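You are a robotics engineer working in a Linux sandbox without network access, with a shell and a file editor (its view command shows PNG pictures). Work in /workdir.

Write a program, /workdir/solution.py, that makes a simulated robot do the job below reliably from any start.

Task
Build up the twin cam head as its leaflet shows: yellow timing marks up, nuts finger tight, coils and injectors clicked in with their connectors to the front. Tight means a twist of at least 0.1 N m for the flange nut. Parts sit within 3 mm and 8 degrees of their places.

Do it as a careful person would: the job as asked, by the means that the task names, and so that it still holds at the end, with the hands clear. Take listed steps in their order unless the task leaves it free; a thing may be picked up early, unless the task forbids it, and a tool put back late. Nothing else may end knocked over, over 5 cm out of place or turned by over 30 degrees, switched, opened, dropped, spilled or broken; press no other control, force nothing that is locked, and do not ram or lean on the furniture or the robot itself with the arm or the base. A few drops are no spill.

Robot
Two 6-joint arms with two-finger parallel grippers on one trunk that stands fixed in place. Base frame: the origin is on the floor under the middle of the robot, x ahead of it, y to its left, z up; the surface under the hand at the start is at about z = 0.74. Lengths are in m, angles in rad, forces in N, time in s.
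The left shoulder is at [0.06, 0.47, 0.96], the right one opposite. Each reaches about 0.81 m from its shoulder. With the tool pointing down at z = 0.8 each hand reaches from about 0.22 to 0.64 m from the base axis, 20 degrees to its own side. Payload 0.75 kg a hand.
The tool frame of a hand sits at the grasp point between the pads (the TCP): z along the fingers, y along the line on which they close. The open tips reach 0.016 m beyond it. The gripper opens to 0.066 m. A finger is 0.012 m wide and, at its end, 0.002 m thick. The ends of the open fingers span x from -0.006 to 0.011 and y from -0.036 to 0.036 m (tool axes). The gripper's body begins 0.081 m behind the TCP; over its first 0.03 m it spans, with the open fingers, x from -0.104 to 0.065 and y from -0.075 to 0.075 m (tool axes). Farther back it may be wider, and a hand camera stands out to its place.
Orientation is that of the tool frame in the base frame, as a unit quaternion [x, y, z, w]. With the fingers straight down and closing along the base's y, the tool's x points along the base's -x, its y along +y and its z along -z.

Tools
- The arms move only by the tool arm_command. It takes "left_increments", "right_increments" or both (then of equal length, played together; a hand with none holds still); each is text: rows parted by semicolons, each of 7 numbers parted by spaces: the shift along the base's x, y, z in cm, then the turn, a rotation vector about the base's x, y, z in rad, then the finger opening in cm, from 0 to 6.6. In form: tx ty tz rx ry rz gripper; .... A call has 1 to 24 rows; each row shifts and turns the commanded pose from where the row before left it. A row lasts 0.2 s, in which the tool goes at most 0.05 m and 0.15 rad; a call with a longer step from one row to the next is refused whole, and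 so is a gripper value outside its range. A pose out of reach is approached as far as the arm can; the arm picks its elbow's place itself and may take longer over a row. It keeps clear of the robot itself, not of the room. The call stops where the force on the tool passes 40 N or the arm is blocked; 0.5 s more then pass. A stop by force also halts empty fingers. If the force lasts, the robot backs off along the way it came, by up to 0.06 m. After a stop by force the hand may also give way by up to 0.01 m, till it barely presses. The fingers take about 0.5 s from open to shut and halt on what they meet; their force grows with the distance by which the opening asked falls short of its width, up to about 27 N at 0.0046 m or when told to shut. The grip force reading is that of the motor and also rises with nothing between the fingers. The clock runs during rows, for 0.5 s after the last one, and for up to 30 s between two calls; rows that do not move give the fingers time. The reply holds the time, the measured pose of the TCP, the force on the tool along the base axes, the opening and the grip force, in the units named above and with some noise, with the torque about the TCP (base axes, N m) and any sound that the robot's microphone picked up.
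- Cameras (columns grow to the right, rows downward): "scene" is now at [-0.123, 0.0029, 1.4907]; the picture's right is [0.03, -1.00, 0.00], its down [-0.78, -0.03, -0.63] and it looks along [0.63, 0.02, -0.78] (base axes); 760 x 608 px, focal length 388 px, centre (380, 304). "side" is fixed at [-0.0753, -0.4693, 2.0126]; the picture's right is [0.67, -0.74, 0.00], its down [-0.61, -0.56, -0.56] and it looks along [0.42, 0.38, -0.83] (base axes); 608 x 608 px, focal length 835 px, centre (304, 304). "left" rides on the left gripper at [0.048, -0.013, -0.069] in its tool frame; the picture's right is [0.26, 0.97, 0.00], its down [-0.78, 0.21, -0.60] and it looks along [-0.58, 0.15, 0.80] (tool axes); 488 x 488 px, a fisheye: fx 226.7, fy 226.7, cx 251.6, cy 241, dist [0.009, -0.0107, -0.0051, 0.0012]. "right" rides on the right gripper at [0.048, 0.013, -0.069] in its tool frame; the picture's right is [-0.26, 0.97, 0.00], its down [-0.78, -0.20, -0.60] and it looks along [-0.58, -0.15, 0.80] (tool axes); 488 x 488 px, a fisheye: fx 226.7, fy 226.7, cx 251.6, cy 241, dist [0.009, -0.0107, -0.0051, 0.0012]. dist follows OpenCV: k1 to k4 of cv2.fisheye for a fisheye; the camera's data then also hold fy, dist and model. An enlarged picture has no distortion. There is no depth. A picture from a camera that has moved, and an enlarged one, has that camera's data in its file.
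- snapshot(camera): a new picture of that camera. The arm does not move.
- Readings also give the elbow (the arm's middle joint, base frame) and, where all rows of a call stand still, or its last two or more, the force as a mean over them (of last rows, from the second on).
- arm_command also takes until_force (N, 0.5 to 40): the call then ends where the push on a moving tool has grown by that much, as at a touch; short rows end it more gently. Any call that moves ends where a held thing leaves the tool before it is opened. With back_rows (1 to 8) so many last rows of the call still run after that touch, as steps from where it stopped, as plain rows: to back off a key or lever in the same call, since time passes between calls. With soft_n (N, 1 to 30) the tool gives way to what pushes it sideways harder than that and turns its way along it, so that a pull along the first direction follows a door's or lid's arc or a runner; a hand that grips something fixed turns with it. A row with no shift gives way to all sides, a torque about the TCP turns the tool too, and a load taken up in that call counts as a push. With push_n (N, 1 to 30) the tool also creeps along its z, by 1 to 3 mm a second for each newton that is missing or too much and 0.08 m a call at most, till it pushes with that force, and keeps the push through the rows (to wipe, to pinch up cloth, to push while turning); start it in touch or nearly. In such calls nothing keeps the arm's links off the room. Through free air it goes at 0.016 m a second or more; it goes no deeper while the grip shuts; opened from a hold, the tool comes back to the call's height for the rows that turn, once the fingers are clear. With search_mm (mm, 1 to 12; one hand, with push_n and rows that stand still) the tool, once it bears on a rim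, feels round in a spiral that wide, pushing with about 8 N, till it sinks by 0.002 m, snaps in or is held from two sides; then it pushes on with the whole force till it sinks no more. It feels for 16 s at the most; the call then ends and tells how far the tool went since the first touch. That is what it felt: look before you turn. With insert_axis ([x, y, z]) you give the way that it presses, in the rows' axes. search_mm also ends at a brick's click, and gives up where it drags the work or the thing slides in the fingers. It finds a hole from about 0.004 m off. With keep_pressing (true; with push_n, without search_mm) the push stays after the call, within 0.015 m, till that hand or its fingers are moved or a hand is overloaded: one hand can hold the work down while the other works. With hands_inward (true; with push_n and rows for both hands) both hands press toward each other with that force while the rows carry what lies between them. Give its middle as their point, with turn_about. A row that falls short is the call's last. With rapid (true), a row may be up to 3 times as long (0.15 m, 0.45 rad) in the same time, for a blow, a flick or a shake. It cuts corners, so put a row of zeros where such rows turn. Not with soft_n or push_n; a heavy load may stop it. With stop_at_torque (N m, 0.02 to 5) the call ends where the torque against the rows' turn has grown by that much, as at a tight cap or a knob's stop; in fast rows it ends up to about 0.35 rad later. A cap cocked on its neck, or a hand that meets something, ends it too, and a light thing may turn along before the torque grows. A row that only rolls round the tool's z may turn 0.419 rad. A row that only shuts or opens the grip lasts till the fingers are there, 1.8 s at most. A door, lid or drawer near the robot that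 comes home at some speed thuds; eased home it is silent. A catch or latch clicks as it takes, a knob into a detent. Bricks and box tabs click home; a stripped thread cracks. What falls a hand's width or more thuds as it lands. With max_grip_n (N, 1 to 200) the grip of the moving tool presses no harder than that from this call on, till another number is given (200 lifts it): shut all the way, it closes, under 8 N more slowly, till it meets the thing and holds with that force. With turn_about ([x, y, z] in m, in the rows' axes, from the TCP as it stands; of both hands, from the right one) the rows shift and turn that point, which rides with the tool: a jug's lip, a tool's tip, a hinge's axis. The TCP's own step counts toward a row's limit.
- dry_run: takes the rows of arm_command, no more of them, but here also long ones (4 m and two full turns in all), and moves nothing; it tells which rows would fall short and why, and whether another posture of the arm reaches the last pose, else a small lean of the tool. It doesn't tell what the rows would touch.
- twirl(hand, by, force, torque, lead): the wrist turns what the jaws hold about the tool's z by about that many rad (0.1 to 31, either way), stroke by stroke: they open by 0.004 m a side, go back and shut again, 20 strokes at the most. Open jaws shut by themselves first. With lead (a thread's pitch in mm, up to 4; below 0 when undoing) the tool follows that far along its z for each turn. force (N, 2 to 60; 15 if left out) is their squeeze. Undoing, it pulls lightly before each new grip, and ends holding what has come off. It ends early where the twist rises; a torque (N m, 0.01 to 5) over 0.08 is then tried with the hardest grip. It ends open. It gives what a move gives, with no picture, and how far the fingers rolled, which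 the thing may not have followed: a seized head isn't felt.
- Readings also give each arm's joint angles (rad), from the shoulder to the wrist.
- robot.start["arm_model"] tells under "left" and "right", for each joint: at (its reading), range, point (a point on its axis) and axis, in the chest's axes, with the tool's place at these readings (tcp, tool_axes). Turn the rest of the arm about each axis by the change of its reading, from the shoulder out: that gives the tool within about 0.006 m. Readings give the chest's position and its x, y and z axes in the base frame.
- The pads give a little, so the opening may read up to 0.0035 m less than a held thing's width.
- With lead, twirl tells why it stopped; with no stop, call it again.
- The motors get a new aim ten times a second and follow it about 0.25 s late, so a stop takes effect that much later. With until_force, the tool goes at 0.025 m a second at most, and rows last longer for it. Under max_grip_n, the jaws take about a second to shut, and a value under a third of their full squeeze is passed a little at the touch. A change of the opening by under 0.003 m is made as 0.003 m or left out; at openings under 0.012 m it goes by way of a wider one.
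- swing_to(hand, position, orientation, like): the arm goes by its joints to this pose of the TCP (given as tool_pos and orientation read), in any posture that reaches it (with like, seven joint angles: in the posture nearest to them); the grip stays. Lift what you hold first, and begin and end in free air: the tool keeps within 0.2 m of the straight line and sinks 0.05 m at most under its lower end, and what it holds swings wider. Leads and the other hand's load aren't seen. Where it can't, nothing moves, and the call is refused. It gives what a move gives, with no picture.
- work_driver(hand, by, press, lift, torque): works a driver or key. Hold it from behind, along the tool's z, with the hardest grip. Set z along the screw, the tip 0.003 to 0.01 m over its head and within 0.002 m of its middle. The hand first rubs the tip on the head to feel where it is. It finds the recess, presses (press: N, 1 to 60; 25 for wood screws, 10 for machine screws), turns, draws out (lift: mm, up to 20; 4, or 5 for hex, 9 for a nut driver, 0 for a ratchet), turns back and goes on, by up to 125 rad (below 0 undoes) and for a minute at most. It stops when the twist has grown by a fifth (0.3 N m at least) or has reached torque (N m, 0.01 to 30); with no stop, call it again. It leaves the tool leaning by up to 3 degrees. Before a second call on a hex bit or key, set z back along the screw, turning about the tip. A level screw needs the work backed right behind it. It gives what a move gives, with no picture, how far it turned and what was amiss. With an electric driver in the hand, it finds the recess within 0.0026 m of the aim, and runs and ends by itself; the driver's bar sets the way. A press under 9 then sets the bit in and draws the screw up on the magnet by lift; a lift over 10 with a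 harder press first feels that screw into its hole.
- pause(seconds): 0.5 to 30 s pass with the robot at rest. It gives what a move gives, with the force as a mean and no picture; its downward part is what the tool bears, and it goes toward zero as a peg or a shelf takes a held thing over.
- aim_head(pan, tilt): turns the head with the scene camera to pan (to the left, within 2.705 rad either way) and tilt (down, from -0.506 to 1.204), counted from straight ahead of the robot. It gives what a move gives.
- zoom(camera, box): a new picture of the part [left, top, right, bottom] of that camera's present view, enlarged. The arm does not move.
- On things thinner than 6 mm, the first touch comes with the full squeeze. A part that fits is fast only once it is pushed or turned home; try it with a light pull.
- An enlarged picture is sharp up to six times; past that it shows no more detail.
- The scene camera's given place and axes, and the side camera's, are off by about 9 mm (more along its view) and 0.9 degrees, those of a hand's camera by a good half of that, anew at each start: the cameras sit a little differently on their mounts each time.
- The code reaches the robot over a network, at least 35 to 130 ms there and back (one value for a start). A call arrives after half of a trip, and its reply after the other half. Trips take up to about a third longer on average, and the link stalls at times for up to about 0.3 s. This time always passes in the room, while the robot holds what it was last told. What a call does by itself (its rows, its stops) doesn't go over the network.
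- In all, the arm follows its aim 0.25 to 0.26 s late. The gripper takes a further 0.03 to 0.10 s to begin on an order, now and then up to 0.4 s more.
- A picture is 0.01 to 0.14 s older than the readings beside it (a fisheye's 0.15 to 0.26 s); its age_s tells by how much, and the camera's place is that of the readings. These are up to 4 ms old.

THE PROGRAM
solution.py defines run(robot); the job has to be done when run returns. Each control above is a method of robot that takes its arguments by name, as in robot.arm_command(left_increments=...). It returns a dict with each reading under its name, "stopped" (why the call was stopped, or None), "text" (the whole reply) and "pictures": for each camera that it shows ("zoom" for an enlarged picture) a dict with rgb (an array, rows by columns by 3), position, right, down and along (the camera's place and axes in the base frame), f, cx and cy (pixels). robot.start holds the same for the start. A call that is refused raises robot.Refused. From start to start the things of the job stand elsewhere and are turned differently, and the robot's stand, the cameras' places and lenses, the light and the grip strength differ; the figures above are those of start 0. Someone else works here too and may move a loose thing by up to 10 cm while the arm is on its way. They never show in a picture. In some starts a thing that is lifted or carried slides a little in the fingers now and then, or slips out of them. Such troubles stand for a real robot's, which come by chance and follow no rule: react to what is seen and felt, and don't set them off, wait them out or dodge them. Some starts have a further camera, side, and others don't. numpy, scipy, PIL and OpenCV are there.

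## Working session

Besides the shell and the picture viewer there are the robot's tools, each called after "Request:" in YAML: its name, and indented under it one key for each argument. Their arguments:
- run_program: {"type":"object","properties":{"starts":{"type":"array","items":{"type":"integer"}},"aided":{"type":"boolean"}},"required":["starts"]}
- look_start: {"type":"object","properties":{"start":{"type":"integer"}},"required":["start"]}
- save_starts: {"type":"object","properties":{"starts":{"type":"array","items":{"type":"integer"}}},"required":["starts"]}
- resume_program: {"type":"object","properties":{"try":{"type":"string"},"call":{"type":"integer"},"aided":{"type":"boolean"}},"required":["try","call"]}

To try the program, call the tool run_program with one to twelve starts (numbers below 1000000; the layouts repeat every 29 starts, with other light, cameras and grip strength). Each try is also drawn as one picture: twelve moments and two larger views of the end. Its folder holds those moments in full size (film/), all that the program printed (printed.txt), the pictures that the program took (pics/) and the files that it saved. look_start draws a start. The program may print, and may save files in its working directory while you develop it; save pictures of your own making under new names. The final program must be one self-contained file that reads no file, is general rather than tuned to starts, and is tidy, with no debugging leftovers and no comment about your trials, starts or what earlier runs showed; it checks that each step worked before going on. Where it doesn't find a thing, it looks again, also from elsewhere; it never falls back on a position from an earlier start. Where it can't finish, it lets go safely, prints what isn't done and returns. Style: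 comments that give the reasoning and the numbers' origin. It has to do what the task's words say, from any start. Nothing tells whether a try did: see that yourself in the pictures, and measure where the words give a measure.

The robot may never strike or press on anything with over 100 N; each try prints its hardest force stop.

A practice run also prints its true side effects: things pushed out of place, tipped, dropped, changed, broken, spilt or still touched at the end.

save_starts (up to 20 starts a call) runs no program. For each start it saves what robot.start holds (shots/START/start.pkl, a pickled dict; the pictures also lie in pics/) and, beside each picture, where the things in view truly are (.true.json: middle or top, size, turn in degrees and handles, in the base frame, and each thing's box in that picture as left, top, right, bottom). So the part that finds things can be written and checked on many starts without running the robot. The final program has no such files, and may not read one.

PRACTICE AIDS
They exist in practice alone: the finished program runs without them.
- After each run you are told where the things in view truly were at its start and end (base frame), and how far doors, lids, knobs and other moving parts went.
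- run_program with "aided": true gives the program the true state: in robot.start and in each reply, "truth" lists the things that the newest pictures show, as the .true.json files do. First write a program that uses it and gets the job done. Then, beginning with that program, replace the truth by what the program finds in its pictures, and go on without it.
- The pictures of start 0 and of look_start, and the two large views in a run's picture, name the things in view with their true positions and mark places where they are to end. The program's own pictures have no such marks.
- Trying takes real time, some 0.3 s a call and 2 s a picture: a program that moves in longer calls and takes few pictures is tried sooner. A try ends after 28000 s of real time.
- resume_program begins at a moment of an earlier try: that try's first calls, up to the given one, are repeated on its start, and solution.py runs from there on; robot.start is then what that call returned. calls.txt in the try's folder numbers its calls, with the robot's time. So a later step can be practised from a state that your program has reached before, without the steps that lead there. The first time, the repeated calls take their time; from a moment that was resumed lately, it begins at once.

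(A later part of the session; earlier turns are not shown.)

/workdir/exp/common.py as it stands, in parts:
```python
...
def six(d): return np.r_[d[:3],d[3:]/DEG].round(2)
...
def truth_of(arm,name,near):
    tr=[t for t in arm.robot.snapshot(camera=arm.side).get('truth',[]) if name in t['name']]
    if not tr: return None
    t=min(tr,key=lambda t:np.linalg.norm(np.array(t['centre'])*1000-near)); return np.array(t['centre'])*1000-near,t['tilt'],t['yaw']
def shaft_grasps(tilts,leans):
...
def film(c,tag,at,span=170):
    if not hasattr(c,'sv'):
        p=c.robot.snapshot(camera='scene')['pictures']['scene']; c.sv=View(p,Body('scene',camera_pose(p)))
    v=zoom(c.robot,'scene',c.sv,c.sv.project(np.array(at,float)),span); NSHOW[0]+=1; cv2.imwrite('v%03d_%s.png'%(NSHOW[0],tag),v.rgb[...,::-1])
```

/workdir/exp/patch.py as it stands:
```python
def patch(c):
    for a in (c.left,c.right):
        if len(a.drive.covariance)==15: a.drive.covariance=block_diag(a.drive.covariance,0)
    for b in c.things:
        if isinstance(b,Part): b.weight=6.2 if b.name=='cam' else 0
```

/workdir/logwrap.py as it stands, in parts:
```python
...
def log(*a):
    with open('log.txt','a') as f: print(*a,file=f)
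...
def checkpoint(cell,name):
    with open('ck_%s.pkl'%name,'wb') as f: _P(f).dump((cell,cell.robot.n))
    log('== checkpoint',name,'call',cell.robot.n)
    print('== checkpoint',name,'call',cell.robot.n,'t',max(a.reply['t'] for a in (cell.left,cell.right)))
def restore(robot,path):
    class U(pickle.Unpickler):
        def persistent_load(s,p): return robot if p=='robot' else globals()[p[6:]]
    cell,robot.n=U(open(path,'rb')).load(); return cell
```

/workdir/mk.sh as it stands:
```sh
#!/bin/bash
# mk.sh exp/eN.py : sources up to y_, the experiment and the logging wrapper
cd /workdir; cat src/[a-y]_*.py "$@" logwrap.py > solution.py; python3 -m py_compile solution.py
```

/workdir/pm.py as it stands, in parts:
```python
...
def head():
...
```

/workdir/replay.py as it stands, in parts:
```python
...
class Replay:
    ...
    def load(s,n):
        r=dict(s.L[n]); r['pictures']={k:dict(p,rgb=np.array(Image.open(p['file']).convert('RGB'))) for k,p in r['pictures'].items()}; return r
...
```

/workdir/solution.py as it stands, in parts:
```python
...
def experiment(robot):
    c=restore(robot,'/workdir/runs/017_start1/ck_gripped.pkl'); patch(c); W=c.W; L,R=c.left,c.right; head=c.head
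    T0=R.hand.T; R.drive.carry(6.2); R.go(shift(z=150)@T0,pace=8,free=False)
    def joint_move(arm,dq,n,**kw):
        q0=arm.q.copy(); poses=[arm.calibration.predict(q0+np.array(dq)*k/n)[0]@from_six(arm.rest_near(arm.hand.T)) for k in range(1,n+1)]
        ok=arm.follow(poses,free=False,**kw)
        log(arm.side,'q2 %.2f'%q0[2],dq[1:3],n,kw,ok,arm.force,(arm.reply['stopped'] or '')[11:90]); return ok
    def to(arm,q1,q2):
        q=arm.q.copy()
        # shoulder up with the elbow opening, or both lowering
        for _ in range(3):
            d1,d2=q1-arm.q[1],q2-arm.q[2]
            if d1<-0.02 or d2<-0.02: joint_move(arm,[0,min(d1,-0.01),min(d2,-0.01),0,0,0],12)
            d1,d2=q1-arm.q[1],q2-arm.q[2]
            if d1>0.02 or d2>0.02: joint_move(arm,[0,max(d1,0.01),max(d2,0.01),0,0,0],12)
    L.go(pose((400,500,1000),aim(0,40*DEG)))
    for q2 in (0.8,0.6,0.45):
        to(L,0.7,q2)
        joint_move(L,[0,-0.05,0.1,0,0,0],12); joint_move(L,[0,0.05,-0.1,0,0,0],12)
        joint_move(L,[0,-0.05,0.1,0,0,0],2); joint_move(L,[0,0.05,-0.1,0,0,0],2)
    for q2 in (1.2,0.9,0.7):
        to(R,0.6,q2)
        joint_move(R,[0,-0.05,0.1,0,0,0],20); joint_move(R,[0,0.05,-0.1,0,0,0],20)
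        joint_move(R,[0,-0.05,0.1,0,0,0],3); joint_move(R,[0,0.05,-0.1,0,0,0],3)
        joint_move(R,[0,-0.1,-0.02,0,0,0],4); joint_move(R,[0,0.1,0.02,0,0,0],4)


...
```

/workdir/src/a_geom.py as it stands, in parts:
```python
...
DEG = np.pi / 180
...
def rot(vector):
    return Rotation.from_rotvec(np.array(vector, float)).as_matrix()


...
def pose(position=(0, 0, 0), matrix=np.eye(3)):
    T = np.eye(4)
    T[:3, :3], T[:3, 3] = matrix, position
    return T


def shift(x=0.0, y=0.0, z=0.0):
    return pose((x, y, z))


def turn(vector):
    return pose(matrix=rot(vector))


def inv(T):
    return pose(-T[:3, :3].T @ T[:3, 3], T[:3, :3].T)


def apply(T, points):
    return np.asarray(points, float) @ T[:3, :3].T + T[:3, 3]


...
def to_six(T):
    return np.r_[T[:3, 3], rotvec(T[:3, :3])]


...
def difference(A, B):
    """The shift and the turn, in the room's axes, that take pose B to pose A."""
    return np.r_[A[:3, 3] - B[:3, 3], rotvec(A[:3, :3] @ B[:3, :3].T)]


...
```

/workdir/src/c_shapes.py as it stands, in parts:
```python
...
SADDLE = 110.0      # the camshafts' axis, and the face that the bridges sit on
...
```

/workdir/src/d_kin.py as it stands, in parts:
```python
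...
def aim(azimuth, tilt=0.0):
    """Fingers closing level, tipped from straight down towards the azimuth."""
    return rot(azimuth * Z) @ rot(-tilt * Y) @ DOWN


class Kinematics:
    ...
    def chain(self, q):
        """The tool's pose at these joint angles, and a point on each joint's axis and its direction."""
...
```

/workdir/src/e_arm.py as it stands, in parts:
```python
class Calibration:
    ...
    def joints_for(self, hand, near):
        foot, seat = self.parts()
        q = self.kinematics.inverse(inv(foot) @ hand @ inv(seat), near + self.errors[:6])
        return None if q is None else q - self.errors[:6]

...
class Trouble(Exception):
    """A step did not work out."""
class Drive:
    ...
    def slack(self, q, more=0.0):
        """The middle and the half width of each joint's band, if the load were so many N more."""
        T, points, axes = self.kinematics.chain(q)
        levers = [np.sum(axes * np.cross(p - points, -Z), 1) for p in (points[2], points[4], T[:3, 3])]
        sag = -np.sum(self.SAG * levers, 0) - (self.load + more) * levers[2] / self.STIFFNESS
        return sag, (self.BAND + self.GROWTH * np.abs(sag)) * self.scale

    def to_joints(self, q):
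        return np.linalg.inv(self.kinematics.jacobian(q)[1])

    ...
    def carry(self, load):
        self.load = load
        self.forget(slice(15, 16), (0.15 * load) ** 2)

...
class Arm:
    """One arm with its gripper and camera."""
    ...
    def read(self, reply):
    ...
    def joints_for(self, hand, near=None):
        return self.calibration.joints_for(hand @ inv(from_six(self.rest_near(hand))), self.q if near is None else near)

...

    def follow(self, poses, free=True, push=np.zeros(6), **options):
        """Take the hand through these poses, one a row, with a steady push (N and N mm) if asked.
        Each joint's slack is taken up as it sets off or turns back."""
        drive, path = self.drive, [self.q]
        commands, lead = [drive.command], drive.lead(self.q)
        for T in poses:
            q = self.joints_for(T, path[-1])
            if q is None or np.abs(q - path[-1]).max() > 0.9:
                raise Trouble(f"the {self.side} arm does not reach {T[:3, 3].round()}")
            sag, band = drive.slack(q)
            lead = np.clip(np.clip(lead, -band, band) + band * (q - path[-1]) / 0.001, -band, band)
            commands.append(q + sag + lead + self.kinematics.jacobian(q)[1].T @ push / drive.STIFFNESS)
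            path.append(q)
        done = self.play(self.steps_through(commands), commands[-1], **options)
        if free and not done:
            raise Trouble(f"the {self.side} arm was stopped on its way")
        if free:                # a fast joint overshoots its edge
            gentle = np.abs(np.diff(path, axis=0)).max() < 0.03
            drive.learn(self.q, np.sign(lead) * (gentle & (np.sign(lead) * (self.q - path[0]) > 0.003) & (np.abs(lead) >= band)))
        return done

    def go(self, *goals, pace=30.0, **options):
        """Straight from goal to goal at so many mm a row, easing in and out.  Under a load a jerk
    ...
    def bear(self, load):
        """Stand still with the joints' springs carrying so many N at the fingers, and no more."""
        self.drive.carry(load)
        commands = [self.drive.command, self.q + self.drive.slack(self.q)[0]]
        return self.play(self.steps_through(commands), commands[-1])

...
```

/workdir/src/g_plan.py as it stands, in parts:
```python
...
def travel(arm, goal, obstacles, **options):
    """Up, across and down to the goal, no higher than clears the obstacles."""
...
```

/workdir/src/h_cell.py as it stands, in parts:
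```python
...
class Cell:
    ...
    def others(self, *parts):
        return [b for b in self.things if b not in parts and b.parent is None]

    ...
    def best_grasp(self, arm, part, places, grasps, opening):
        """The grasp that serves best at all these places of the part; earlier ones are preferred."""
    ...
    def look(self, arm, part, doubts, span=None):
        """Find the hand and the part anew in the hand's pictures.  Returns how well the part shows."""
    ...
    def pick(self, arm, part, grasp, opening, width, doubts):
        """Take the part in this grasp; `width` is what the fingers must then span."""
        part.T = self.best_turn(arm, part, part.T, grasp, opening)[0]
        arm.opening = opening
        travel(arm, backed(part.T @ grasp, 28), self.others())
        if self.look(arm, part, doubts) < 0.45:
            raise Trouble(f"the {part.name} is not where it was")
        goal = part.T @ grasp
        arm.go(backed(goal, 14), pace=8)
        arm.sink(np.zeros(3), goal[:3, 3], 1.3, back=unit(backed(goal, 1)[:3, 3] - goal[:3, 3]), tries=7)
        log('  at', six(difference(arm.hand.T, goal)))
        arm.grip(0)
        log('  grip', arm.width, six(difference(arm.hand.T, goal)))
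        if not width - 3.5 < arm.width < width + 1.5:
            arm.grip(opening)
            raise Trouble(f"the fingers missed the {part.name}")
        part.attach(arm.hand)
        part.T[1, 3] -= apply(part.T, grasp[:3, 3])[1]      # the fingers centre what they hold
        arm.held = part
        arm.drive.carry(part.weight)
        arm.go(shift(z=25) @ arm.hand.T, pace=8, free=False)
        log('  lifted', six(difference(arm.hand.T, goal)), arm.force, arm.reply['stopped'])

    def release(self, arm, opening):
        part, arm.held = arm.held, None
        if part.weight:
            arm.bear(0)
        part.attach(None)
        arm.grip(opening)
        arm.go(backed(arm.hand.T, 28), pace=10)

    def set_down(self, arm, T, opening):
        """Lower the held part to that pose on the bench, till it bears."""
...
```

```bash
cd /workdir && python3 - <<'E'
import pickle,numpy as np
np.set_printoptions(precision=3,suppress=True,linewidth=200)
L=pickle.load(open('runs/023_start1/log.pkl','rb'))
for d in L:
  if 'right_increments' in d['kw']:
    rows=np.array([[float(x) for x in r.split()] for r in d['kw']['right_increments'].split(';')])
    p=np.array(d['right_tool_pos']); q=np.array(d['right_joint angles'])
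    print(d['n'],'S' if d['stopped'] else ' ',p,'reach %.3f'%np.hypot(p[0]-.06,p[1]+.47),q[[1,3,5]],d['right_force'],'cmd',rows.sum(0)[:3].round(1),len(rows),'t',d['t'])
print([d['text'].split('\n')[-1][:400] for d in L if d.get('stopped')][0])
print([d['stopped'] for d in L if d.get('stopped')][0])
E
```

```text
240   [ 0.618 -0.182  0.93 ] reach 0.628 [0.579 1.33  0.532] [0.6, 1.1, -11.6] cmd [ 0.7  0.3 19.8] 23 t 364.8
270   [ 0.643 -0.169  0.994] reach 0.656 [0.565 1.204 0.525] [0.5, 1.0, -10.7] cmd [2.  1.2 7.1] 14 t 453.5
271   [ 0.641 -0.17   0.961] reach 0.654 [0.602 1.23  0.51 ] [1.6, 0.7, -2.7] cmd [-0.2 -0.1 -7. ] 14 t 456.9
272   [ 0.647 -0.167  0.982] reach 0.660 [0.59  1.203 0.504] [1.4, 0.3, -11.5] cmd [0.5 0.3 5.8] 14 t 460.3
273   [ 0.628 -0.18   0.97 ] reach 0.638 [0.536 1.314 0.496] [13.8, 7.3, -8.0] cmd [-2.1 -1.3 -2.6] 22 t 465.3
274   [ 0.648 -0.169  0.98 ] reach 0.660 [0.592 1.211 0.492] [-13.0, -6.8, -7.3] cmd [ 2.4  1.2 -0.5] 22 t 470.3
275   [ 0.629 -0.18   0.969] reach 0.638 [0.538 1.319 0.487] [12.7, 7.8, -8.0] cmd [-2.3 -1.4  0.2] 5 t 471.9
276   [ 0.648 -0.171  0.978] reach 0.660 [0.592 1.22  0.482] [-11.3, -8.0, -7.9] cmd [ 2.4  1.3 -0.4] 5 t 473.5
277 S [ 0.651 -0.17   0.984] reach 0.663 [0.593 1.201 0.492] [-1.3, -0.3, -4.4] cmd [-0.9 -0.7 10.5] 6 t 475.1
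278   [ 0.643 -0.174  0.885] reach 0.654 [0.728 1.227 0.492] [-1.6, -0.9, -3.4] cmd [-0.4 -0.3 -9.8] 6 t 476.9
279   [ 0.68  -0.153  1.109] reach 0.696 [0.585 0.951 0.473] [1.8, 1.2, -11.2] cmd [ 2.3  1.5 26.4] 14 t 480.4
280   [ 0.677 -0.155  1.128] reach 0.693 [0.559 0.953 0.464] [4.7, 2.4, -9.7] cmd [-0.5 -0.3  1.9] 14 t 483.8
281   [ 0.68  -0.153  1.07 ] reach 0.696 [0.606 1.011 0.454] [0.9, 0.6, -2.4] cmd [ 1.2  0.7 -9.4] 15 t 487.5
282   [ 0.681 -0.153  1.116] reach 0.698 [0.579 0.956 0.445] [2.0, 1.0, -11.8] cmd [-0.6 -0.3  8.4] 14 t 490.9
283   [ 0.681 -0.153  1.072] reach 0.697 [0.607 1.012 0.442] [-1.7, -1.3, -4.8] cmd [ 0.8  0.4 -8.2] 15 t 494.5
284   [ 0.666 -0.162  1.013] reach 0.679 [0.6   1.15  0.433] [29.1, 17.7, -11.3] cmd [-2.1 -1.3 -0.7] 22 t 499.5
285   [ 0.679 -0.153  1.005] reach 0.695 [0.665 1.068 0.435] [-13.6, -8.0, -8.0] cmd [ 2.3  1.4 -5.2] 23 t 504.7
286   [ 0.659 -0.165  0.95 ] reach 0.672 [0.663 1.197 0.428] [24.2, 14.4, -14.3] cmd [-2.3 -1.3 -1.4] 5 t 506.3
287   [ 0.673 -0.155  0.94 ] reach 0.690 [0.735 1.105 0.433] [-14.8, -7.6, -6.2] cmd [ 2.   1.2 -5.3] 6 t 508.1
288 S [ 0.673 -0.156  0.937] reach 0.689 [0.738 1.112 0.431] [2.3, 0.7, -3.1] cmd [-0.8 -0.3  9.4] 6 t 509.7
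289   [ 0.658 -0.163  0.832] reach 0.672 [0.878 1.126 0.445] [-4.1, -2.4, -3.8] cmd [ -1.   -0.6 -10.2] 6 t 511.5
290 S [ 0.682 -0.151  0.873] reach 0.699 [0.887 1.012 0.452] [-2.2, -1.0, -4.2] cmd [-0.5  0.  42.1] 15 t 513.4
291 S [ 0.69  -0.146  0.887] reach 0.708 [0.892 0.972 0.445] [0.6, 1.4, -4.1] cmd [-2.6 -1.4 38. ] 15 t 515.1
292 S [ 0.696 -0.144  0.895] reach 0.715 [0.902 0.942 0.438] [-1.4, -0.6, -4.7] cmd [-3.3 -1.8 36.5] 15 t 516.9
293   [ 0.673 -0.157  0.846] reach 0.689 [0.902 1.058 0.44 ] [26.7, 16.1, -18.1] cmd [-1.7 -1.   0.1] 22 t 521.9
294   [ 0.687 -0.148  0.831] reach 0.704 [0.986 0.949 0.445] [-13.7, -8.8, -3.6] cmd [ 1.3  0.8 -5.6] 23 t 527.1
295   [ 0.669 -0.157  0.813] reach 0.685 [0.956 1.042 0.442] [10.6, 6.8, -10.1] cmd [-1.9 -1.  -0.7] 5 t 528.7
296   [ 0.687 -0.149  0.805] reach 0.704 [1.04  0.916 0.45 ] [-14.6, -10.4, 1.5] cmd [ 1.6  1.1 -2.7] 5 t 530.4
297 S [ 0.69  -0.148  0.809] reach 0.708 [1.044 0.901 0.447] [2.2, -0.2, -3.5] cmd [ 1.3  0.8 10.7] 6 t 532.0
298   [ 0.697 -0.149  0.801] reach 0.713 [1.079 0.867 0.429] [-15.3, -9.8, 33.6] cmd [ -2.5  -1.5 -10.4] 6 t 533.8
stopped in row 6 (right hand): the arm was blocked; the commanded pose is now the measured one
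stopped in row 6 (right hand): the arm was blocked; the commanded pose is now the measured one
```

```bash
cd /workdir && cat > exp/e10.py <<'E'
def experiment(robot):
    def send(rs):
        d=robot.arm_command(right_increments=';'.join(' '.join('%.5f'%v for v in r) for r in rs)); log(np.sum(rs,0)[:3],len(rs),(np.array(d['right_tool_pos'])*1000),np.array(d['right_joint angles'])[[1,3,5]].tolist(),d['right_force'],(d['stopped'] or '')[11:70]); return d['stopped']
    for k in range(20):
        send([[0.069,0.032,0.7,0.003,-0.009,0.002,0]] if k<6 else [[0,0,0.5,0,0,0,0]])
    for v in (0.3,0.6,0.9,1.2):
        send([[0,0,v,0,0,0,0]]*int(round(3.6/v)))
E
./mk.sh exp/common.py exp/patch.py exp/e10.py
```

```text
(no output)
```

Request:
resume_program:
  try: "022_start1"
  call: 292

```text
start 1: the program ran to its end; ended at 480 s after 24 calls; force stops 1, the hardest at 40 N; side effects: twin exhaust is still touched; picture: runs/024_start1/film.png
truly, at the start (base frame, m): bucket tappet middle [0.525, 0.325, 0.755], turned -90.0 degrees; bucket tappet middle [0.525, 0.377, 0.755], turned -90.0 degrees; bucket tappet middle [0.525, 0.429, 0.755], turned -90.0 degrees; bucket tappet middle [0.525, 0.481, 0.755], turned -90.0 degrees; bucket tappet middle [0.581, 0.325, 0.755], turned -90.0 degrees; bucket tappet middle [0.581, 0.377, 0.755], turned -90.0 degrees; bucket tappet middle [0.581, 0.429, 0.755], turned -90.0 degrees; bucket tappet middle [0.581, 0.481, 0.755], turned -90.0 degrees; blue banded camshaft middle [0.619, -0.18, 0.773], turned -90.0 degrees; red banded camshaft middle [0.683, -0.18, 0.773], turned -90.0 degrees; bearing bridge middle [0.557, -0.137, 0.749], turned 0.0 degrees; bearing bridge middle [0.431, -0.155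, 0.749], turned -35.0 degrees; flange nut middle [0.543, -0.244, 0.746], turned -82.0 degrees; flange nut middle [0.621, -0.342, 0.746], turned -93.0 degrees; flange nut middle [0.541, -0.296, 0.746], turned -99.0 degrees; flange nut middle [0.37, -0.285, 0.746], turned -67.0 degrees
truly, at the end (base frame, m): bucket tappet middle [0.55, 0.063, 0.823], turned -90.0 degrees; bucket tappet middle [0.55, 0.099, 0.823], turned 180.0 degrees; bucket tappet middle [0.55, 0.151, 0.823], turned -120.0 degrees; bucket tappet middle [0.55, 0.187, 0.823], turned -165.0 degrees; bucket tappet middle [0.64, 0.063, 0.823], turned -75.0 degrees; bucket tappet middle [0.64, 0.099, 0.823], turned 180.0 degrees; bucket tappet middle [0.64, 0.151, 0.823], turned -150.0 degrees; bucket tappet middle [0.64, 0.187, 0.823], turned -104.0 degrees; blue banded camshaft middle [0.55, 0.13, 0.85], turned -90.0 degrees; red banded camshaft middle [0.658, -0.193, 0.822], turned -90.0 degrees; bearing bridge middle [0.557, -0.137, 0.749], turned 0.0 degrees; bearing bridge middle [0.431, -0.155, 0.749], turned -35.0 degrees; flange nut middle [0.543, -0.244, 0.746], turned -82.0 degrees; flange nut middle [0.541, -0.296, 0.746], turned -99.0 degrees; flange nut middle [0.37, -0.285, 0.746], turned -67.0 degrees; ignition coil middle [0.649, 0.325, 0.796], turned -90.0 degrees
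```

```bash
cd /workdir && cat runs/024_start1/log.txt | cut -c1-170
```

```text
[0.07 0.03 0.7 ] 1 [ 680.  -182.8  777.9] [1.077, 0.859, 0.628] [-1.2, -1.2, -1.0] 
[0.07 0.03 0.7 ] 1 [ 680.  -182.8  777.8] [1.077, 0.859, 0.628] [-0.4, 0.3, -2.4] 
[0.07 0.03 0.7 ] 1 [ 679.8 -182.8  777.8] [1.075, 0.864, 0.621] [15.8, 8.2, -6.9] 
[0.07 0.03 0.7 ] 1 [ 679.2 -183.3  777.9] [1.073, 0.866, 0.625] [17.7, 10.0, -10.7] 
[0.07 0.03 0.7 ] 1 [ 678.3 -186.2  779.4] [1.061, 0.885, 0.618] [20.0, 10.6, -11.5] 
[0.07 0.03 0.7 ] 1 [ 678.4 -186.7  779.5] [1.061, 0.887, 0.618] [24.3, 12.3, -14.3] 
[0.  0.  0.5] 1 [ 678.4 -186.8  779.5] [1.061, 0.887, 0.618] [24.3, 12.1, -15.5] 
[0.  0.  0.5] 1 [ 678.4 -186.8  779.5] [1.061, 0.887, 0.62] [27.5, 13.8, -19.7] 
[0.  0.  0.5] 1 [ 678.3 -186.9  779.6] [1.061, 0.887, 0.621] [29.4, 13.9, -21.2] 
[0.  0.  0.5] 1 [ 678.3 -187.   780.5] [1.059, 0.885, 0.627] [3.3, 2.2, -1.8] row 1 (right hand): the force on the tool passed its limit 
[0.  0.  0.5] 1 [ 678.4 -187.1  780.3] [1.059, 0.885, 0.627] [4.6, 3.2, -3.6] 
[0.  0.  0.5] 1 [ 678.4 -187.1  780.3] [1.059, 0.885, 0.627] [8.7, 4.1, -4.6] 
[0.  0.  0.5] 1 [ 678.3 -187.2  780.3] [1.059, 0.885, 0.627] [12.9, 5.8, -8.5] 
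[0.  0.  0.5] 1 [ 677.5 -187.1  782.1] [1.056, 0.885, 0.635] [16.0, 6.4, -9.8] 
[0.  0.  0.5] 1 [ 676.5 -187.2  784.3] [1.051, 0.883, 0.646] [13.0, 6.1, -10.6] 
[0.  0.  0.5] 1 [ 674.1 -187.2  787.5] [1.042, 0.883, 0.667] [13.3, 7.3, -8.9] 
[0.  0.  0.5] 1 [ 672.5 -187.3  788.8] [1.038, 0.883, 0.679] [9.6, 5.4, -9.7] 
[0.  0.  0.5] 1 [ 671.  -187.2  790.3] [1.035, 0.883, 0.691] [12.3, 6.5, -11.0] 
[0.  0.  0.5] 1 [ 669.2 -187.6  791.8] [1.031, 0.883, 0.707] [8.4, 5.1, -12.0] 
[0.  0.  0.5] 1 [ 668.3 -188.2  792.6] [1.028, 0.883, 0.716] [5.6, 3.7, -10.9] 
[0.  0.  3.6] 12 [ 664.5 -190.9  799.8] [1.028, 0.843, 0.801] [16.0, 8.4, -19.7] 
[0.  0.  3.6] 6 [ 663.  -191.9  810.8] [1.031, 0.785, 0.89] [2.5, 1.3, -3.6] row 6 (right hand): the arm was blocked; the commanded pose
[0.  0.  3.6] 4 [ 655.4 -195.8  810.2] [1.037, 0.763, 0.965] [0.0, 0.2, -11.8] 
[0.  0.  3.6] 3 [ 655.9 -195.5  829. ] [1.042, 0.679, 1.065] [13.1, 7.6, -16.4] 
```

```bash
cd /workdir && cat > exp/e10.py <<'E'
def experiment(robot):
    c=restore(robot,'/workdir/runs/017_start1/ck_gripped.pkl'); patch(c); W=c.W; L,R=c.left,c.right; head=c.head
    T0=R.hand.T; R.drive.carry(6.2); R.go(shift(z=120)@T0,pace=8,free=False)
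    sh=R.kinematics.shoulder; Rm=aim(15*DEG,40*DEG)@rot(-np.pi/2*Z)
    Rm=rot(-12*DEG*Z)@T0[:3,:3]; d=np.array([np.cos(15*DEG),np.sin(15*DEG),0])
    def st(tag,goal):
        T,P,A=R.kinematics.chain(R.q); tau=np.cross(A[:3],P[4]-P[:3])@R.force/1000
        lv=[np.hypot(*(p-sh)[:2]) for p in (P[2],P[4],T[:3,3])]
        log(tag,'t %.0f'%R.reply['t'],'lev',np.round(lv),'tg %.2f'%(np.dot(lv,(3.6,6.4,9.5))/1000),'q',R.q[[1,2,4]].round(3).tolist(),'miss',difference(R.hand.T,goal)[:3],'tau',tau[1:],(R.reply['stopped'] or '')[11:60])
    for reach in (620,650,670,690,705,720,690,650):
        P=pose(np.r_[sh[:2],880]+d*reach,Rm)
        R.go(P,pace=4,free=False); st('there',P)
        G=shift(z=-12)@P; R.go(G,pace=4,free=False); st('  down',G)
        R.go(P,pace=3,free=False); st('  up',P)
        G=shift(z=10)@P; R.go(G,pace=40,free=False); st('  step',G)
        R.read(robot.pause(seconds=3)); st('  wait',G)
E
./mk.sh exp/common.py exp/patch.py exp/e10.py
```

```text
(no output)
```

Request:
resume_program:
  try: "017_start1"
  call: 239

```text
start 1: the program ran to its end; ended at 473 s after 43 calls; force stops 4, the hardest at 40 N; side effects: twin inlet is still touched; picture: runs/025_start1/film.png
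truly, at the start (base frame, m): bucket tappet middle [0.525, 0.325, 0.755], turned -90.0 degrees; bucket tappet middle [0.525, 0.377, 0.755], turned -90.0 degrees; bucket tappet middle [0.525, 0.429, 0.755], turned -90.0 degrees; bucket tappet middle [0.525, 0.481, 0.755], turned -90.0 degrees; bucket tappet middle [0.581, 0.325, 0.755], turned -90.0 degrees; bucket tappet middle [0.581, 0.377, 0.755], turned -90.0 degrees; bucket tappet middle [0.581, 0.429, 0.755], turned -90.0 degrees; bucket tappet middle [0.581, 0.481, 0.755], turned -90.0 degrees; blue banded camshaft middle [0.619, -0.18, 0.773], turned -90.0 degrees; red banded camshaft middle [0.683, -0.18, 0.773], turned -90.0 degrees; bearing bridge middle [0.557, -0.137, 0.749], turned 0.0 degrees; bearing bridge middle [0.431, -0.155, 0.749], turned -35.0 degrees; flange nut middle [0.543, -0.244, 0.746], turned -82.0 degrees; flange nut middle [0.621, -0.342, 0.746], turned -93.0 degrees; flange nut middle [0.541, -0.296, 0.746], turned -99.0 degrees; flange nut middle [0.37, -0.285, 0.746], turned -67.0 degrees
truly, at the end (base frame, m): bucket tappet middle [0.55, 0.063, 0.823], turned -90.0 degrees; bucket tappet middle [0.55, 0.099, 0.823], turned 180.0 degrees; bucket tappet middle [0.55, 0.151, 0.823], turned -120.0 degrees; bucket tappet middle [0.55, 0.187, 0.823], turned -165.0 degrees; bucket tappet middle [0.64, 0.063, 0.823], turned -75.0 degrees; bucket tappet middle [0.64, 0.099, 0.823], turned 180.0 degrees; bucket tappet middle [0.64, 0.151, 0.823], turned -150.0 degrees; bucket tappet middle [0.64, 0.187, 0.823], turned -104.0 degrees; blue banded camshaft middle [0.675, -0.303, 0.878], turned -104.0 degrees; red banded camshaft middle [0.683, -0.18, 0.773], turned -90.0 degrees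; bearing bridge middle [0.557, -0.137, 0.749], turned 0.0 degrees; bearing bridge middle [0.431, -0.155, 0.749], turned -35.0 degrees; flange nut middle [0.543, -0.244, 0.746], turned -82.0 degrees; flange nut middle [0.621, -0.342, 0.746], turned -93.0 degrees; flange nut middle [0.541, -0.296, 0.746], turned -99.0 degrees; flange nut middle [0.37, -0.285, 0.746], turned -67.0 degrees
```

```bash
cd /workdir && cat runs/025_start1/log.txt | cut -c1-190
```

```text
there t 373 lev [216. 482. 614.] tg 9.70 q [0.587, 1.464, 0.386] miss [0.28 0.41 1.84] tau [1.39 0.34] 
  down t 375 lev [222. 484. 614.] tg 9.73 q [0.618, 1.463, 0.377] miss [ 0.17 -1.02 -3.29] tau [1.53 2.96] 
  up t 377 lev [216. 483. 615.] tg 9.71 q [0.589, 1.457, 0.396] miss [ 0.88 -0.07  2.67] tau [5.64 2.59] 
  step t 379 lev [213. 483. 614.] tg 9.70 q [0.574, 1.446, 0.425] miss [ 0.29 -0.16  1.83] tau [5.96 3.31] 
  wait t 382 lev [213. 483. 614.] tg 9.70 q [0.574, 1.445, 0.425] miss [ 0.29 -0.07  1.83] tau [6.08 3.23] 
there t 385 lev [237. 513. 643.] tg 10.25 q [0.692, 1.283, 0.473] miss [-0.31  0.17 -2.88] tau [1.79 3.14] 
  down t 387 lev [241. 515. 648.] tg 10.31 q [0.712, 1.282, 0.438] miss [3.87 1.16 1.7 ] tau [1.35 1.93] 
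  up t 389 lev [236. 513. 645.] tg 10.26 q [0.687, 1.278, 0.475] miss [ 1.82 -1.68  2.45] tau [6.52 3.1 ] 
  step t 391 lev [233. 513. 644.] tg 10.24 q [0.672, 1.269, 0.502] miss [ 0.37 -1.08  1.69] tau [6.72 3.57] 
  wait t 394 lev [233. 513. 644.] tg 10.24 q [0.672, 1.269, 0.502] miss [ 0.37 -1.08  1.69] tau [6.72 3.58] 
there t 397 lev [251. 534. 664.] tg 10.62 q [0.766, 1.143, 0.54] miss [ 0.31 -0.69 -2.74] tau [2.28 3.22] 
  down t 399 lev [254. 532. 663.] tg 10.62 q [0.783, 1.168, 0.494] miss [-0.32 -0.46 -5.73] tau [1.58 1.24] 
  up t 401 lev [253. 534. 662.] tg 10.62 q [0.78, 1.148, 0.531] miss [ -1.21  -0.42 -13.64] tau [9.09 3.31] 
  step t 403 lev [253. 536. 662.] tg 10.64 q [0.781, 1.129, 0.564] miss [ -1.37  -0.8  -20.21] tau [10.62  3.86] 
  wait t 407 lev [253. 536. 662.] tg 10.64 q [0.781, 1.129, 0.564] miss [ -1.44  -0.79 -20.22] tau [11.07  3.85] 
there t 410 lev [265. 554. 683.] tg 10.99 q [0.85, 0.989, 0.608] miss [ 0.1   0.76 -4.17] tau [2.11 3.13] 
  down t 411 lev [266. 552. 683.] tg 10.98 q [0.862, 1.018, 0.559] miss [ 0.38 -0.94 -5.78] tau [1.71 0.78] 
  up t 414 lev [267. 554. 682.] tg 10.98 q [0.863, 0.999, 0.597] miss [ -0.71  -2.64 -15.87] tau [9.77 3.79] 
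  step t 416 lev [267. 556. 682.] tg 11.00 q [0.864, 0.976, 0.63] miss [ -1.    -1.57 -21.45] tau [10.94  3.96] 
  wait t 419 lev [267. 556. 682.] tg 11.00 q [0.864, 0.976, 0.63] miss [ -1.    -1.57 -21.45] tau [11.08  4.07] 
there t 422 lev [275. 569. 698.] tg 11.26 q [0.92, 0.855, 0.672] miss [ 0.38 -1.29 -4.01] tau [1.72 2.77] 
  down t 424 lev [276. 567. 698.] tg 11.25 q [0.928, 0.888, 0.62] miss [ 0.28 -0.06 -4.81] tau [1.68 0.6 ] 
  up t 426 lev [276. 569. 697.] tg 11.26 q [0.93, 0.864, 0.658] miss [ -0.42  -0.96 -13.35] tau [9.5  3.49] 
  step t 428 lev [276. 570. 696.] tg 11.26 q [0.931, 0.843, 0.691] miss [ -1.48  -0.63 -20.01] tau [10.9   4.12] 
  wait t 432 lev [276. 570. 696.] tg 11.26 q [0.931, 0.843, 0.691] miss [ -1.48  -0.63 -20.01] tau [10.67  3.92] 
there t 434 lev [286. 584. 713.] tg 11.54 q [1.011, 0.679, 0.756] miss [ 0.62 -0.85 -4.22] tau [1.69 1.44] 
  down t 436 lev [286. 582. 713.] tg 11.53 q [1.016, 0.717, 0.703] miss [ 1.12 -1.5  -5.7 ] tau [1.42 0.54] 
  up t 439 lev [287. 584. 711.] tg 11.52 q [1.019, 0.698, 0.741] miss [ -0.91  -3.35 -16.55] tau [10.01  4.08] 
  step t 440 lev [287. 585. 711.] tg 11.54 q [1.022, 0.664, 0.776] miss [ -0.38  -2.98 -19.19] tau [9.99 3.88] 
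  wait t 444 lev [287. 585. 711.] tg 11.54 q [1.022, 0.664, 0.776] miss [ -0.39  -2.89 -19.19] tau [10.43  4.14] 
there t 445 lev [286. 580. 702.] tg 11.41 q [1.014, 0.759, 0.723] miss [ 19.27   0.29 -36.59] tau [1.58 1.18] row 4 (right hand): the force on the tool passed 
  down t 447 lev [286. 571. 681.] tg 11.15 q [1.012, 0.878, 0.678] miss [ -1.74  -4.15 -67.06] tau [2.05 1.43] row 6 (right hand): the force on the tool passed 
  up t 449 lev [286. 565. 672.] tg 11.02 q [1.009, 0.939, 0.639] miss [-11.08  -6.06 -97.08] tau [0.85 0.45] row 8 (right hand): the force on the tool passed 
  step t 451 lev [282. 559. 666.] tg 10.92 q [0.98, 0.985, 0.623] miss [ -16.6    -8.14 -104.47] tau [1.06 0.4 ] row 6 (right hand): the force on the tool passed 
  wait t 455 lev [282. 559. 666.] tg 10.92 q [0.98, 0.985, 0.623] miss [ -16.6    -8.14 -104.47] tau [0.5  0.27] 
there t 462 lev [239. 511. 635.] tg 10.16 q [0.699, 1.308, 0.478] miss [ -9.54  -0.14 -18.82] tau [6.37 0.88] 
  down t 464 lev [244. 512. 637.] tg 10.20 q [0.726, 1.309, 0.45] miss [ -7.68   0.01 -20.69] tau [1.46 2.31] 
  up t 467 lev [238. 511. 634.] tg 10.15 q [0.696, 1.304, 0.494] miss [-10.21  -1.71 -17.15] tau [5.98 3.31] 
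  step t 469 lev [235. 511. 634.] tg 10.14 q [0.682, 1.296, 0.515] miss [ -9.95  -2.67 -17.6 ] tau [6.6  3.32] 
  wait t 473 lev [235. 511. 634.] tg 10.14 q [0.682, 1.296, 0.515] miss [ -9.95  -2.67 -17.6 ] tau [6.39 3.33] 
```

```bash
cd /workdir
python3 - <<'E'
p='src/e_arm.py'; s=open(p).read()
s=s.replace('''    def to_joints(self, q):''','''    def strain(self, q):
        """The torque of the arm's weight and its load on the shoulder, in N m."""
        return -self.slack(q)[0][1] * self.STIFFNESS[1] / 1000

    def to_joints(self, q):''')
s=s.replace('''    def follow(self, poses, free=True,''','''    def spared(self, poses):
        """Under a camshaft the shoulder stalls when it has to rise against more than 10.4 N m.  Beyond
        9.6 N m it is kept from rising, and the elbow and wrist do the lifting by rolling the shaft."""
        def rolled(angle):
            return T @ self.held.T @ turn(angle * Y) @ inv(self.held.T)

        def shoulder(angle):
            found = self.joints_for(rolled(angle), q)
            return np.inf if found is None else found[1]

        q, roll, result = self.q, 0.0, []
        for k, T in enumerate(poses + poses[-1:] * 30):
            spare = 9.6 - self.drive.strain(q)
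            if k >= len(poses) and (roll == 0 or spare < 0):
                break
            highest = q[1] - (0.008 + 0.016 * spare) * (spare > 0)
            low, roll = max(0.0, roll - 0.06), roll + 0.3
            if shoulder(low) >= highest:
                roll = low
            while roll - low > 1e-5:
                middle = (low + roll) / 2
                low, roll = (low, middle) if shoulder(middle) >= highest else (middle, roll)
            result.append(rolled(roll))
            q = self.joints_for(result[-1], q)
            if q is None:
                break
        return result

    def follow(self, poses, free=True,''')
s=s.replace('''        for T in poses:
            q = self.joints_for(T, path[-1])''','''        for T in self.spared(poses) if drive.load > 3 else poses:
            q = self.joints_for(T, path[-1])''')
open(p,'w').write(s)
p='src/h_cell.py'; s=open(p).read()
s=s.replace("""        arm.drive.carry(part.weight)
        arm.go(shift(z=25)""","""        if part.weight:
            arm.bear(part.weight)
        arm.go(shift(z=25)""")
s+='''
    def lay_in(self, arm, seat):
        """Lay the held camshaft into its saddles.  Its flat tail meets its slot 14.5 mm above them, with
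        2 mm of play, and the thrust collars have as much between the bearing walls."""
        part, ends = arm.held, np.array([(0, -115, 0), (0, 95, 0)])

        def lower(height, **options):
            arm.go(shift(z=height) @ seat @ inv(part.T), pace=4, **options)
            log('   lower', height, six(difference(part.world, seat)), arm.force, 'load %.1f strain %.1f' % (arm.drive.load, arm.drive.strain(arm.q)))
            return apply(part.world, ends) - apply(seat, ends)

        travel(arm, shift(z=42) @ seat @ inv(part.T), self.others())
        for _ in range(3):
            self.look(arm, part, [1, 1, 1, .04, .04, .02])
            lower(32)
            for height in (25, 22, 19, 20, 19):
                if np.abs(lower(height)[:, :2]).max() < 1.2 and height < 25:
                    break
            if lower(8, free=False)[:, 2].max() < 12.5 and lower(-1, free=False)[:, 2].max() < 4:
                return
            lower(30, free=False)
        raise Trouble(f"the {part.name} does not go in")
'''
open(p,'w').write(s)
E
cat > exp/e9.py <<'E'
def experiment(robot):
    c=restore(robot,'/workdir/runs/015_start1/ck_tappets.pkl'); patch(c); W=c.W; L,R=c.left,c.right; head=c.head
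    park=lambda a:travel(a,pose((300,400 if a is L else -400,930),aim((-15 if a is L else 15)*DEG)),c.others())
    park(L)
    for name,x in (('c0',-45),('c1',45)):
        s=W[name]; c.marks.remove(s); seat=head.T@shift(x,0,SADDLE); stage=pose((325,0,740+20.3),rot(4*DEG*X))
        g,m=c.best_grasp(R,s,[s.T,stage],shaft_grasps((46,41,36),(0,5,10)),33)
        gl,m=c.best_grasp(L,s,[seat,stage],shaft_grasps((40,36,32,28),(0,-5,-10)),33)
        c.pick(R,s,g,34,21,[1,2,1,.01,.03,.01]); T0=s.world
        R.go(pose((480,T0[1,3],T0[2,3]+4),np.eye(3))@inv(s.T),pace=10); log('  hauled',six(to_six(s.world)),R.force,R.drive.load,R.drive.strain(R.q))
        c.look(R,s,[1,1,1,.04,.04,.02])
        c.set_down(R,stage,34); film(c,'staged',stage[:3,3],300)
        c.look(R,s,[3,3,1,.01,.15,.03]); log(' lies',six(difference(s.T,stage)),truth_of(R,'camshaft',stage[:3,3]))
        park(R)
        checkpoint(c,'staged'+name)
        c.pick(L,s,gl,34,21,[3,3,1,.01,.1,.03])
        c.lay_in(L,seat)
        c.release(L,33); s.T=seat.copy(); c.look(L,s,[1,1,2,.01,.05,.01]); log(' in',six(difference(s.T,seat)),truth_of(L,'camshaft',seat[:3,3])); c.marks.append(s); s.T=seat.copy()
        park(L)
    checkpoint(c,'shafts')
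E
./mk.sh exp/common.py exp/patch.py exp/e9.py
```

```text
(no output)
```

Request:
resume_program:
  try: "015_start1"
  call: 231
  aided: true

```text
start 1: the program ran to its end; ended at 534 s after 99 calls; force stops 0; side effects: none; picture: runs/026_start1/film.png
truly, at the start (base frame, m): bucket tappet middle [0.525, 0.325, 0.755], turned -90.0 degrees; bucket tappet middle [0.525, 0.377, 0.755], turned -90.0 degrees; bucket tappet middle [0.525, 0.429, 0.755], turned -90.0 degrees; bucket tappet middle [0.525, 0.481, 0.755], turned -90.0 degrees; bucket tappet middle [0.581, 0.325, 0.755], turned -90.0 degrees; bucket tappet middle [0.581, 0.377, 0.755], turned -90.0 degrees; bucket tappet middle [0.581, 0.429, 0.755], turned -90.0 degrees; bucket tappet middle [0.581, 0.481, 0.755], turned -90.0 degrees; blue banded camshaft middle [0.619, -0.18, 0.773], turned -90.0 degrees; red banded camshaft middle [0.683, -0.18, 0.773], turned -90.0 degrees; bearing bridge middle [0.557, -0.137, 0.749], turned 0.0 degrees; bearing bridge middle [0.431, -0.155, 0.749], turned -35.0 degrees; flange nut middle [0.543, -0.244, 0.746], turned -82.0 degrees; flange nut middle [0.621, -0.342, 0.746], turned -93.0 degrees; flange nut middle [0.541, -0.296, 0.746], turned -99.0 degrees; flange nut middle [0.37, -0.285, 0.746], turned -67.0 degrees
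truly, at the end (base frame, m): bucket tappet middle [0.55, 0.063, 0.823], turned -90.0 degrees; bucket tappet middle [0.55, 0.099, 0.823], turned 180.0 degrees; bucket tappet middle [0.55, 0.151, 0.823], turned -120.0 degrees; bucket tappet middle [0.55, 0.187, 0.823], turned -165.0 degrees; bucket tappet middle [0.64, 0.063, 0.823], turned -75.0 degrees; bucket tappet middle [0.64, 0.099, 0.823], turned 180.0 degrees; bucket tappet middle [0.64, 0.151, 0.823], turned -150.0 degrees; bucket tappet middle [0.64, 0.187, 0.823], turned -104.0 degrees; blue banded camshaft middle [0.55, 0.131, 0.85], turned -90.0 degrees; red banded camshaft middle [0.64, 0.131, 0.85], turned -90.0 degrees; bearing bridge middle [0.556, -0.137, 0.749], turned 1.0 degrees; bearing bridge middle [0.431, -0.155, 0.749], turned -35.0 degrees; flange nut middle [0.543, -0.244, 0.746], turned -82.0 degrees; flange nut middle [0.621, -0.342, 0.746], turned -93.0 degrees; flange nut middle [0.541, -0.296, 0.746], turned -99.0 degrees; flange nut middle [0.37, -0.285, 0.746], turned -67.0 degrees
== checkpoint stagedc0 call 257 t 394.9
== checkpoint stagedc1 call 305 t 484.1
== checkpoint shafts call 330 t 533.9
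```

```bash
cd /workdir && cat runs/026_start1/log.txt | cut -c1-170
```

```text
 grasp cam right merit 0.79 tool [ 0.59  0.   -0.81] [ 4.11  2.   -5.66]
 grasp cam left merit 0.89 tool [ 0.64 -0.07 -0.76] [ 4.49  1.53 -5.35]
  look cam marks 0.74 part 0.69 [-0.15  0.14  0.1   0.17  0.33 -0.25]
  at [-0.06 -0.41  0.75  0.68 -0.42 -0.24]
  grip 20.5 [-0.21 -0.57  0.55  0.58 -0.39 -0.25]
  lifted [ 0.78 -3.77 21.08 -1.54  6.34  0.83] [-4.2 -2.2 -9.7] None
  hauled [ 481.53 -189.47  800.16   -0.83   -0.87    0.91] [  6.4   6.5 -12.5] 3.19082175567429 6.635483440891155
  look cam marks 0.7 part 0.73 [-0.05 -0.27  0.1   0.21  1.28 -0.78]
   lower [-1.18 -2.78  3.24] -5.0
   lower [-0.63 -3.22  0.23] 0.0
   lower [-0.06 -2.52  0.14] 4.0
  look cam marks 0.73 part 0.73 [-1.79 -0.94 -0.27  0.4   0.61  0.18]
 lies [-1.78 -3.54 -0.33  0.4   0.59  0.22] (array([-1. ,  2. , -0.3]), 4, -90.0)
== checkpoint stagedc0 call 257
  look cam marks 0.73 part 0.79 [ 1.5  -0.13 -0.21 -0.21  0.28 -0.06]
  at [-0.68 -0.24  0.36  0.47  0.08 -0.07]
  grip 20.5 [ 0.18 -0.53  0.44  0.33 -0.04 -0.22]
  lifted [ 9.73  0.75 33.9   3.87 -3.29 -2.99] [  1.   -4.1 -12.7] None
  look cam marks 0.75 part 0.70 [-0.24 -0.02  0.26 -0.17  0.37 -0.03]
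   lower 32 [ 0.62  1.69 25.46  1.15  0.45 -0.17] [ 1.8 -0.4 -2.8] load 3.4 strain 7.9
   lower 25 [ 0.72 -0.14 26.1   0.93  0.11 -0.29] [ 6.3 -6.2 -8.8] load 3.1 strain 7.7
   lower 22 [ 1.03 -0.79 24.92  0.31 -0.27 -0.21] [ 5.9 -5.6 -6.9] load 2.9 strain 7.6
   lower 19 [ 0.64  0.96 15.82  0.71 -0.07  0.01] [ 0. -1. -3.] load 2.8 strain 7.5
   lower 8 [-0.19  0.61  5.92  0.46  0.24 -0.06] [ 1.9 -1.5 -2.8] load 2.8 strain 7.5
   lower -1 [-0.01  0.75 -0.67  0.52  0.19  0.31] [-2.6  1.1  1.2] load 2.8 strain 7.5
  look cam marks 0.76 part 0.71 [ 0.07  0.65 -0.46 -0.02  0.54  0.06]
 in [ 0.07  0.65 -0.46 -0.02  0.54  0.06] (array([0., 6., 0.]), 1, -90.0)
 grasp cam right merit 0.73 tool [ 0.58  0.14 -0.8 ] [ 4.07  2.99 -5.61]
 grasp cam left merit 0.86 tool [ 0.59  0.   -0.81] [ 4.11  2.   -5.66]
  look cam marks 0.8 part 0.69 [ 0.46  0.94 -0.43  0.24  0.36 -0.08]
  at [ 0.24 -0.07  0.47 -0.06  0.1  -0.14]
  grip 20.5 [ 0.22 -0.2   0.31 -0.15  0.02 -0.27]
  lifted [ 2.44 -0.67 22.3  -1.35  2.83  0.39] [-0.2  1.  -9.8] None
  hauled [ 477.7  -182.15  802.01    0.95   64.78    0.27] [11.5  5.1 -7.6] 4.018076436302366 8.501613324484422
  look cam marks 0.71 part 0.74 [ 0.11  0.06  0.06 -0.04  0.46 -0.03]
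   lower [ 1.49 -0.82  0.2 ] -2.6
   lower [2.77 1.16 0.18] 2.1
  look cam marks 0.73 part 0.71 [ 0.74 -0.58 -0.09  0.2   0.84  0.62]
 lies [ 3.42  0.32 -0.13  0.2   0.8   0.68] (array([ 4. ,  6. , -0.3]), 4, -89.0)
== checkpoint stagedc1 call 305
  look cam marks 0.71 part 0.78 [ 1.55  0.74 -1.16 -0.04 -0.49 -0.32]
  at [-0.82  0.14  0.15  0.47  0.47  0.23]
  grip 20.5 [-0.38  0.47  0.22  0.55  0.32  0.3 ]
  lifted [12.46 -0.63 31.93  2.31 -3.72 -1.99] [ 0.6 -0.3 -3.2] None
  look cam marks 0.66 part 0.75 [-0.12  0.09  0.38 -0.12 -0.02  0.07]
   lower 32 [ 2.01  1.92 27.63  0.88 -0.09  0.27] [ 15.5 -11.   -8.8] load 3.1 strain 8.9
   lower 25 [ 0.91  1.31 20.71  0.47  0.03  0.23] [ 15.9 -12.2  -8.4] load 3.4 strain 9.1
   lower 22 [ 0.78  0.63 20.94  0.39 -0.07  0.3 ] [11.4 -7.4 -7.5] load 3.4 strain 9.1
   lower 19 [ 1.2  -0.27 20.55  0.21 -0.27  0.08] [ 13.7 -10.6  -7.4] load 3.3 strain 9.1
   lower 20 [ 0.82  0.5  17.91  0.31 -0.13 -0.03] [ 15.2 -12.9  -8.5] load 3.4 strain 9.1
   lower 8 [ 0.22  0.59  4.03  0.12 -0.   -0.1 ] [ 1.6 -2.7 -2.9] load 3.4 strain 9.1
   lower -1 [ 0.48  0.51 -0.04  0.33 -0.25  0.08] [-5.6  3.8  0.6] load 3.4 strain 9.1
  look cam marks None part 0.79 [ 0.19  0.18 -0.38  0.31 -0.3   0.06]
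 in [ 0.19  0.18 -0.38  0.31 -0.3   0.06] (array([0., 6., 0.]), 1, -90.0)
== checkpoint shafts call 330
```

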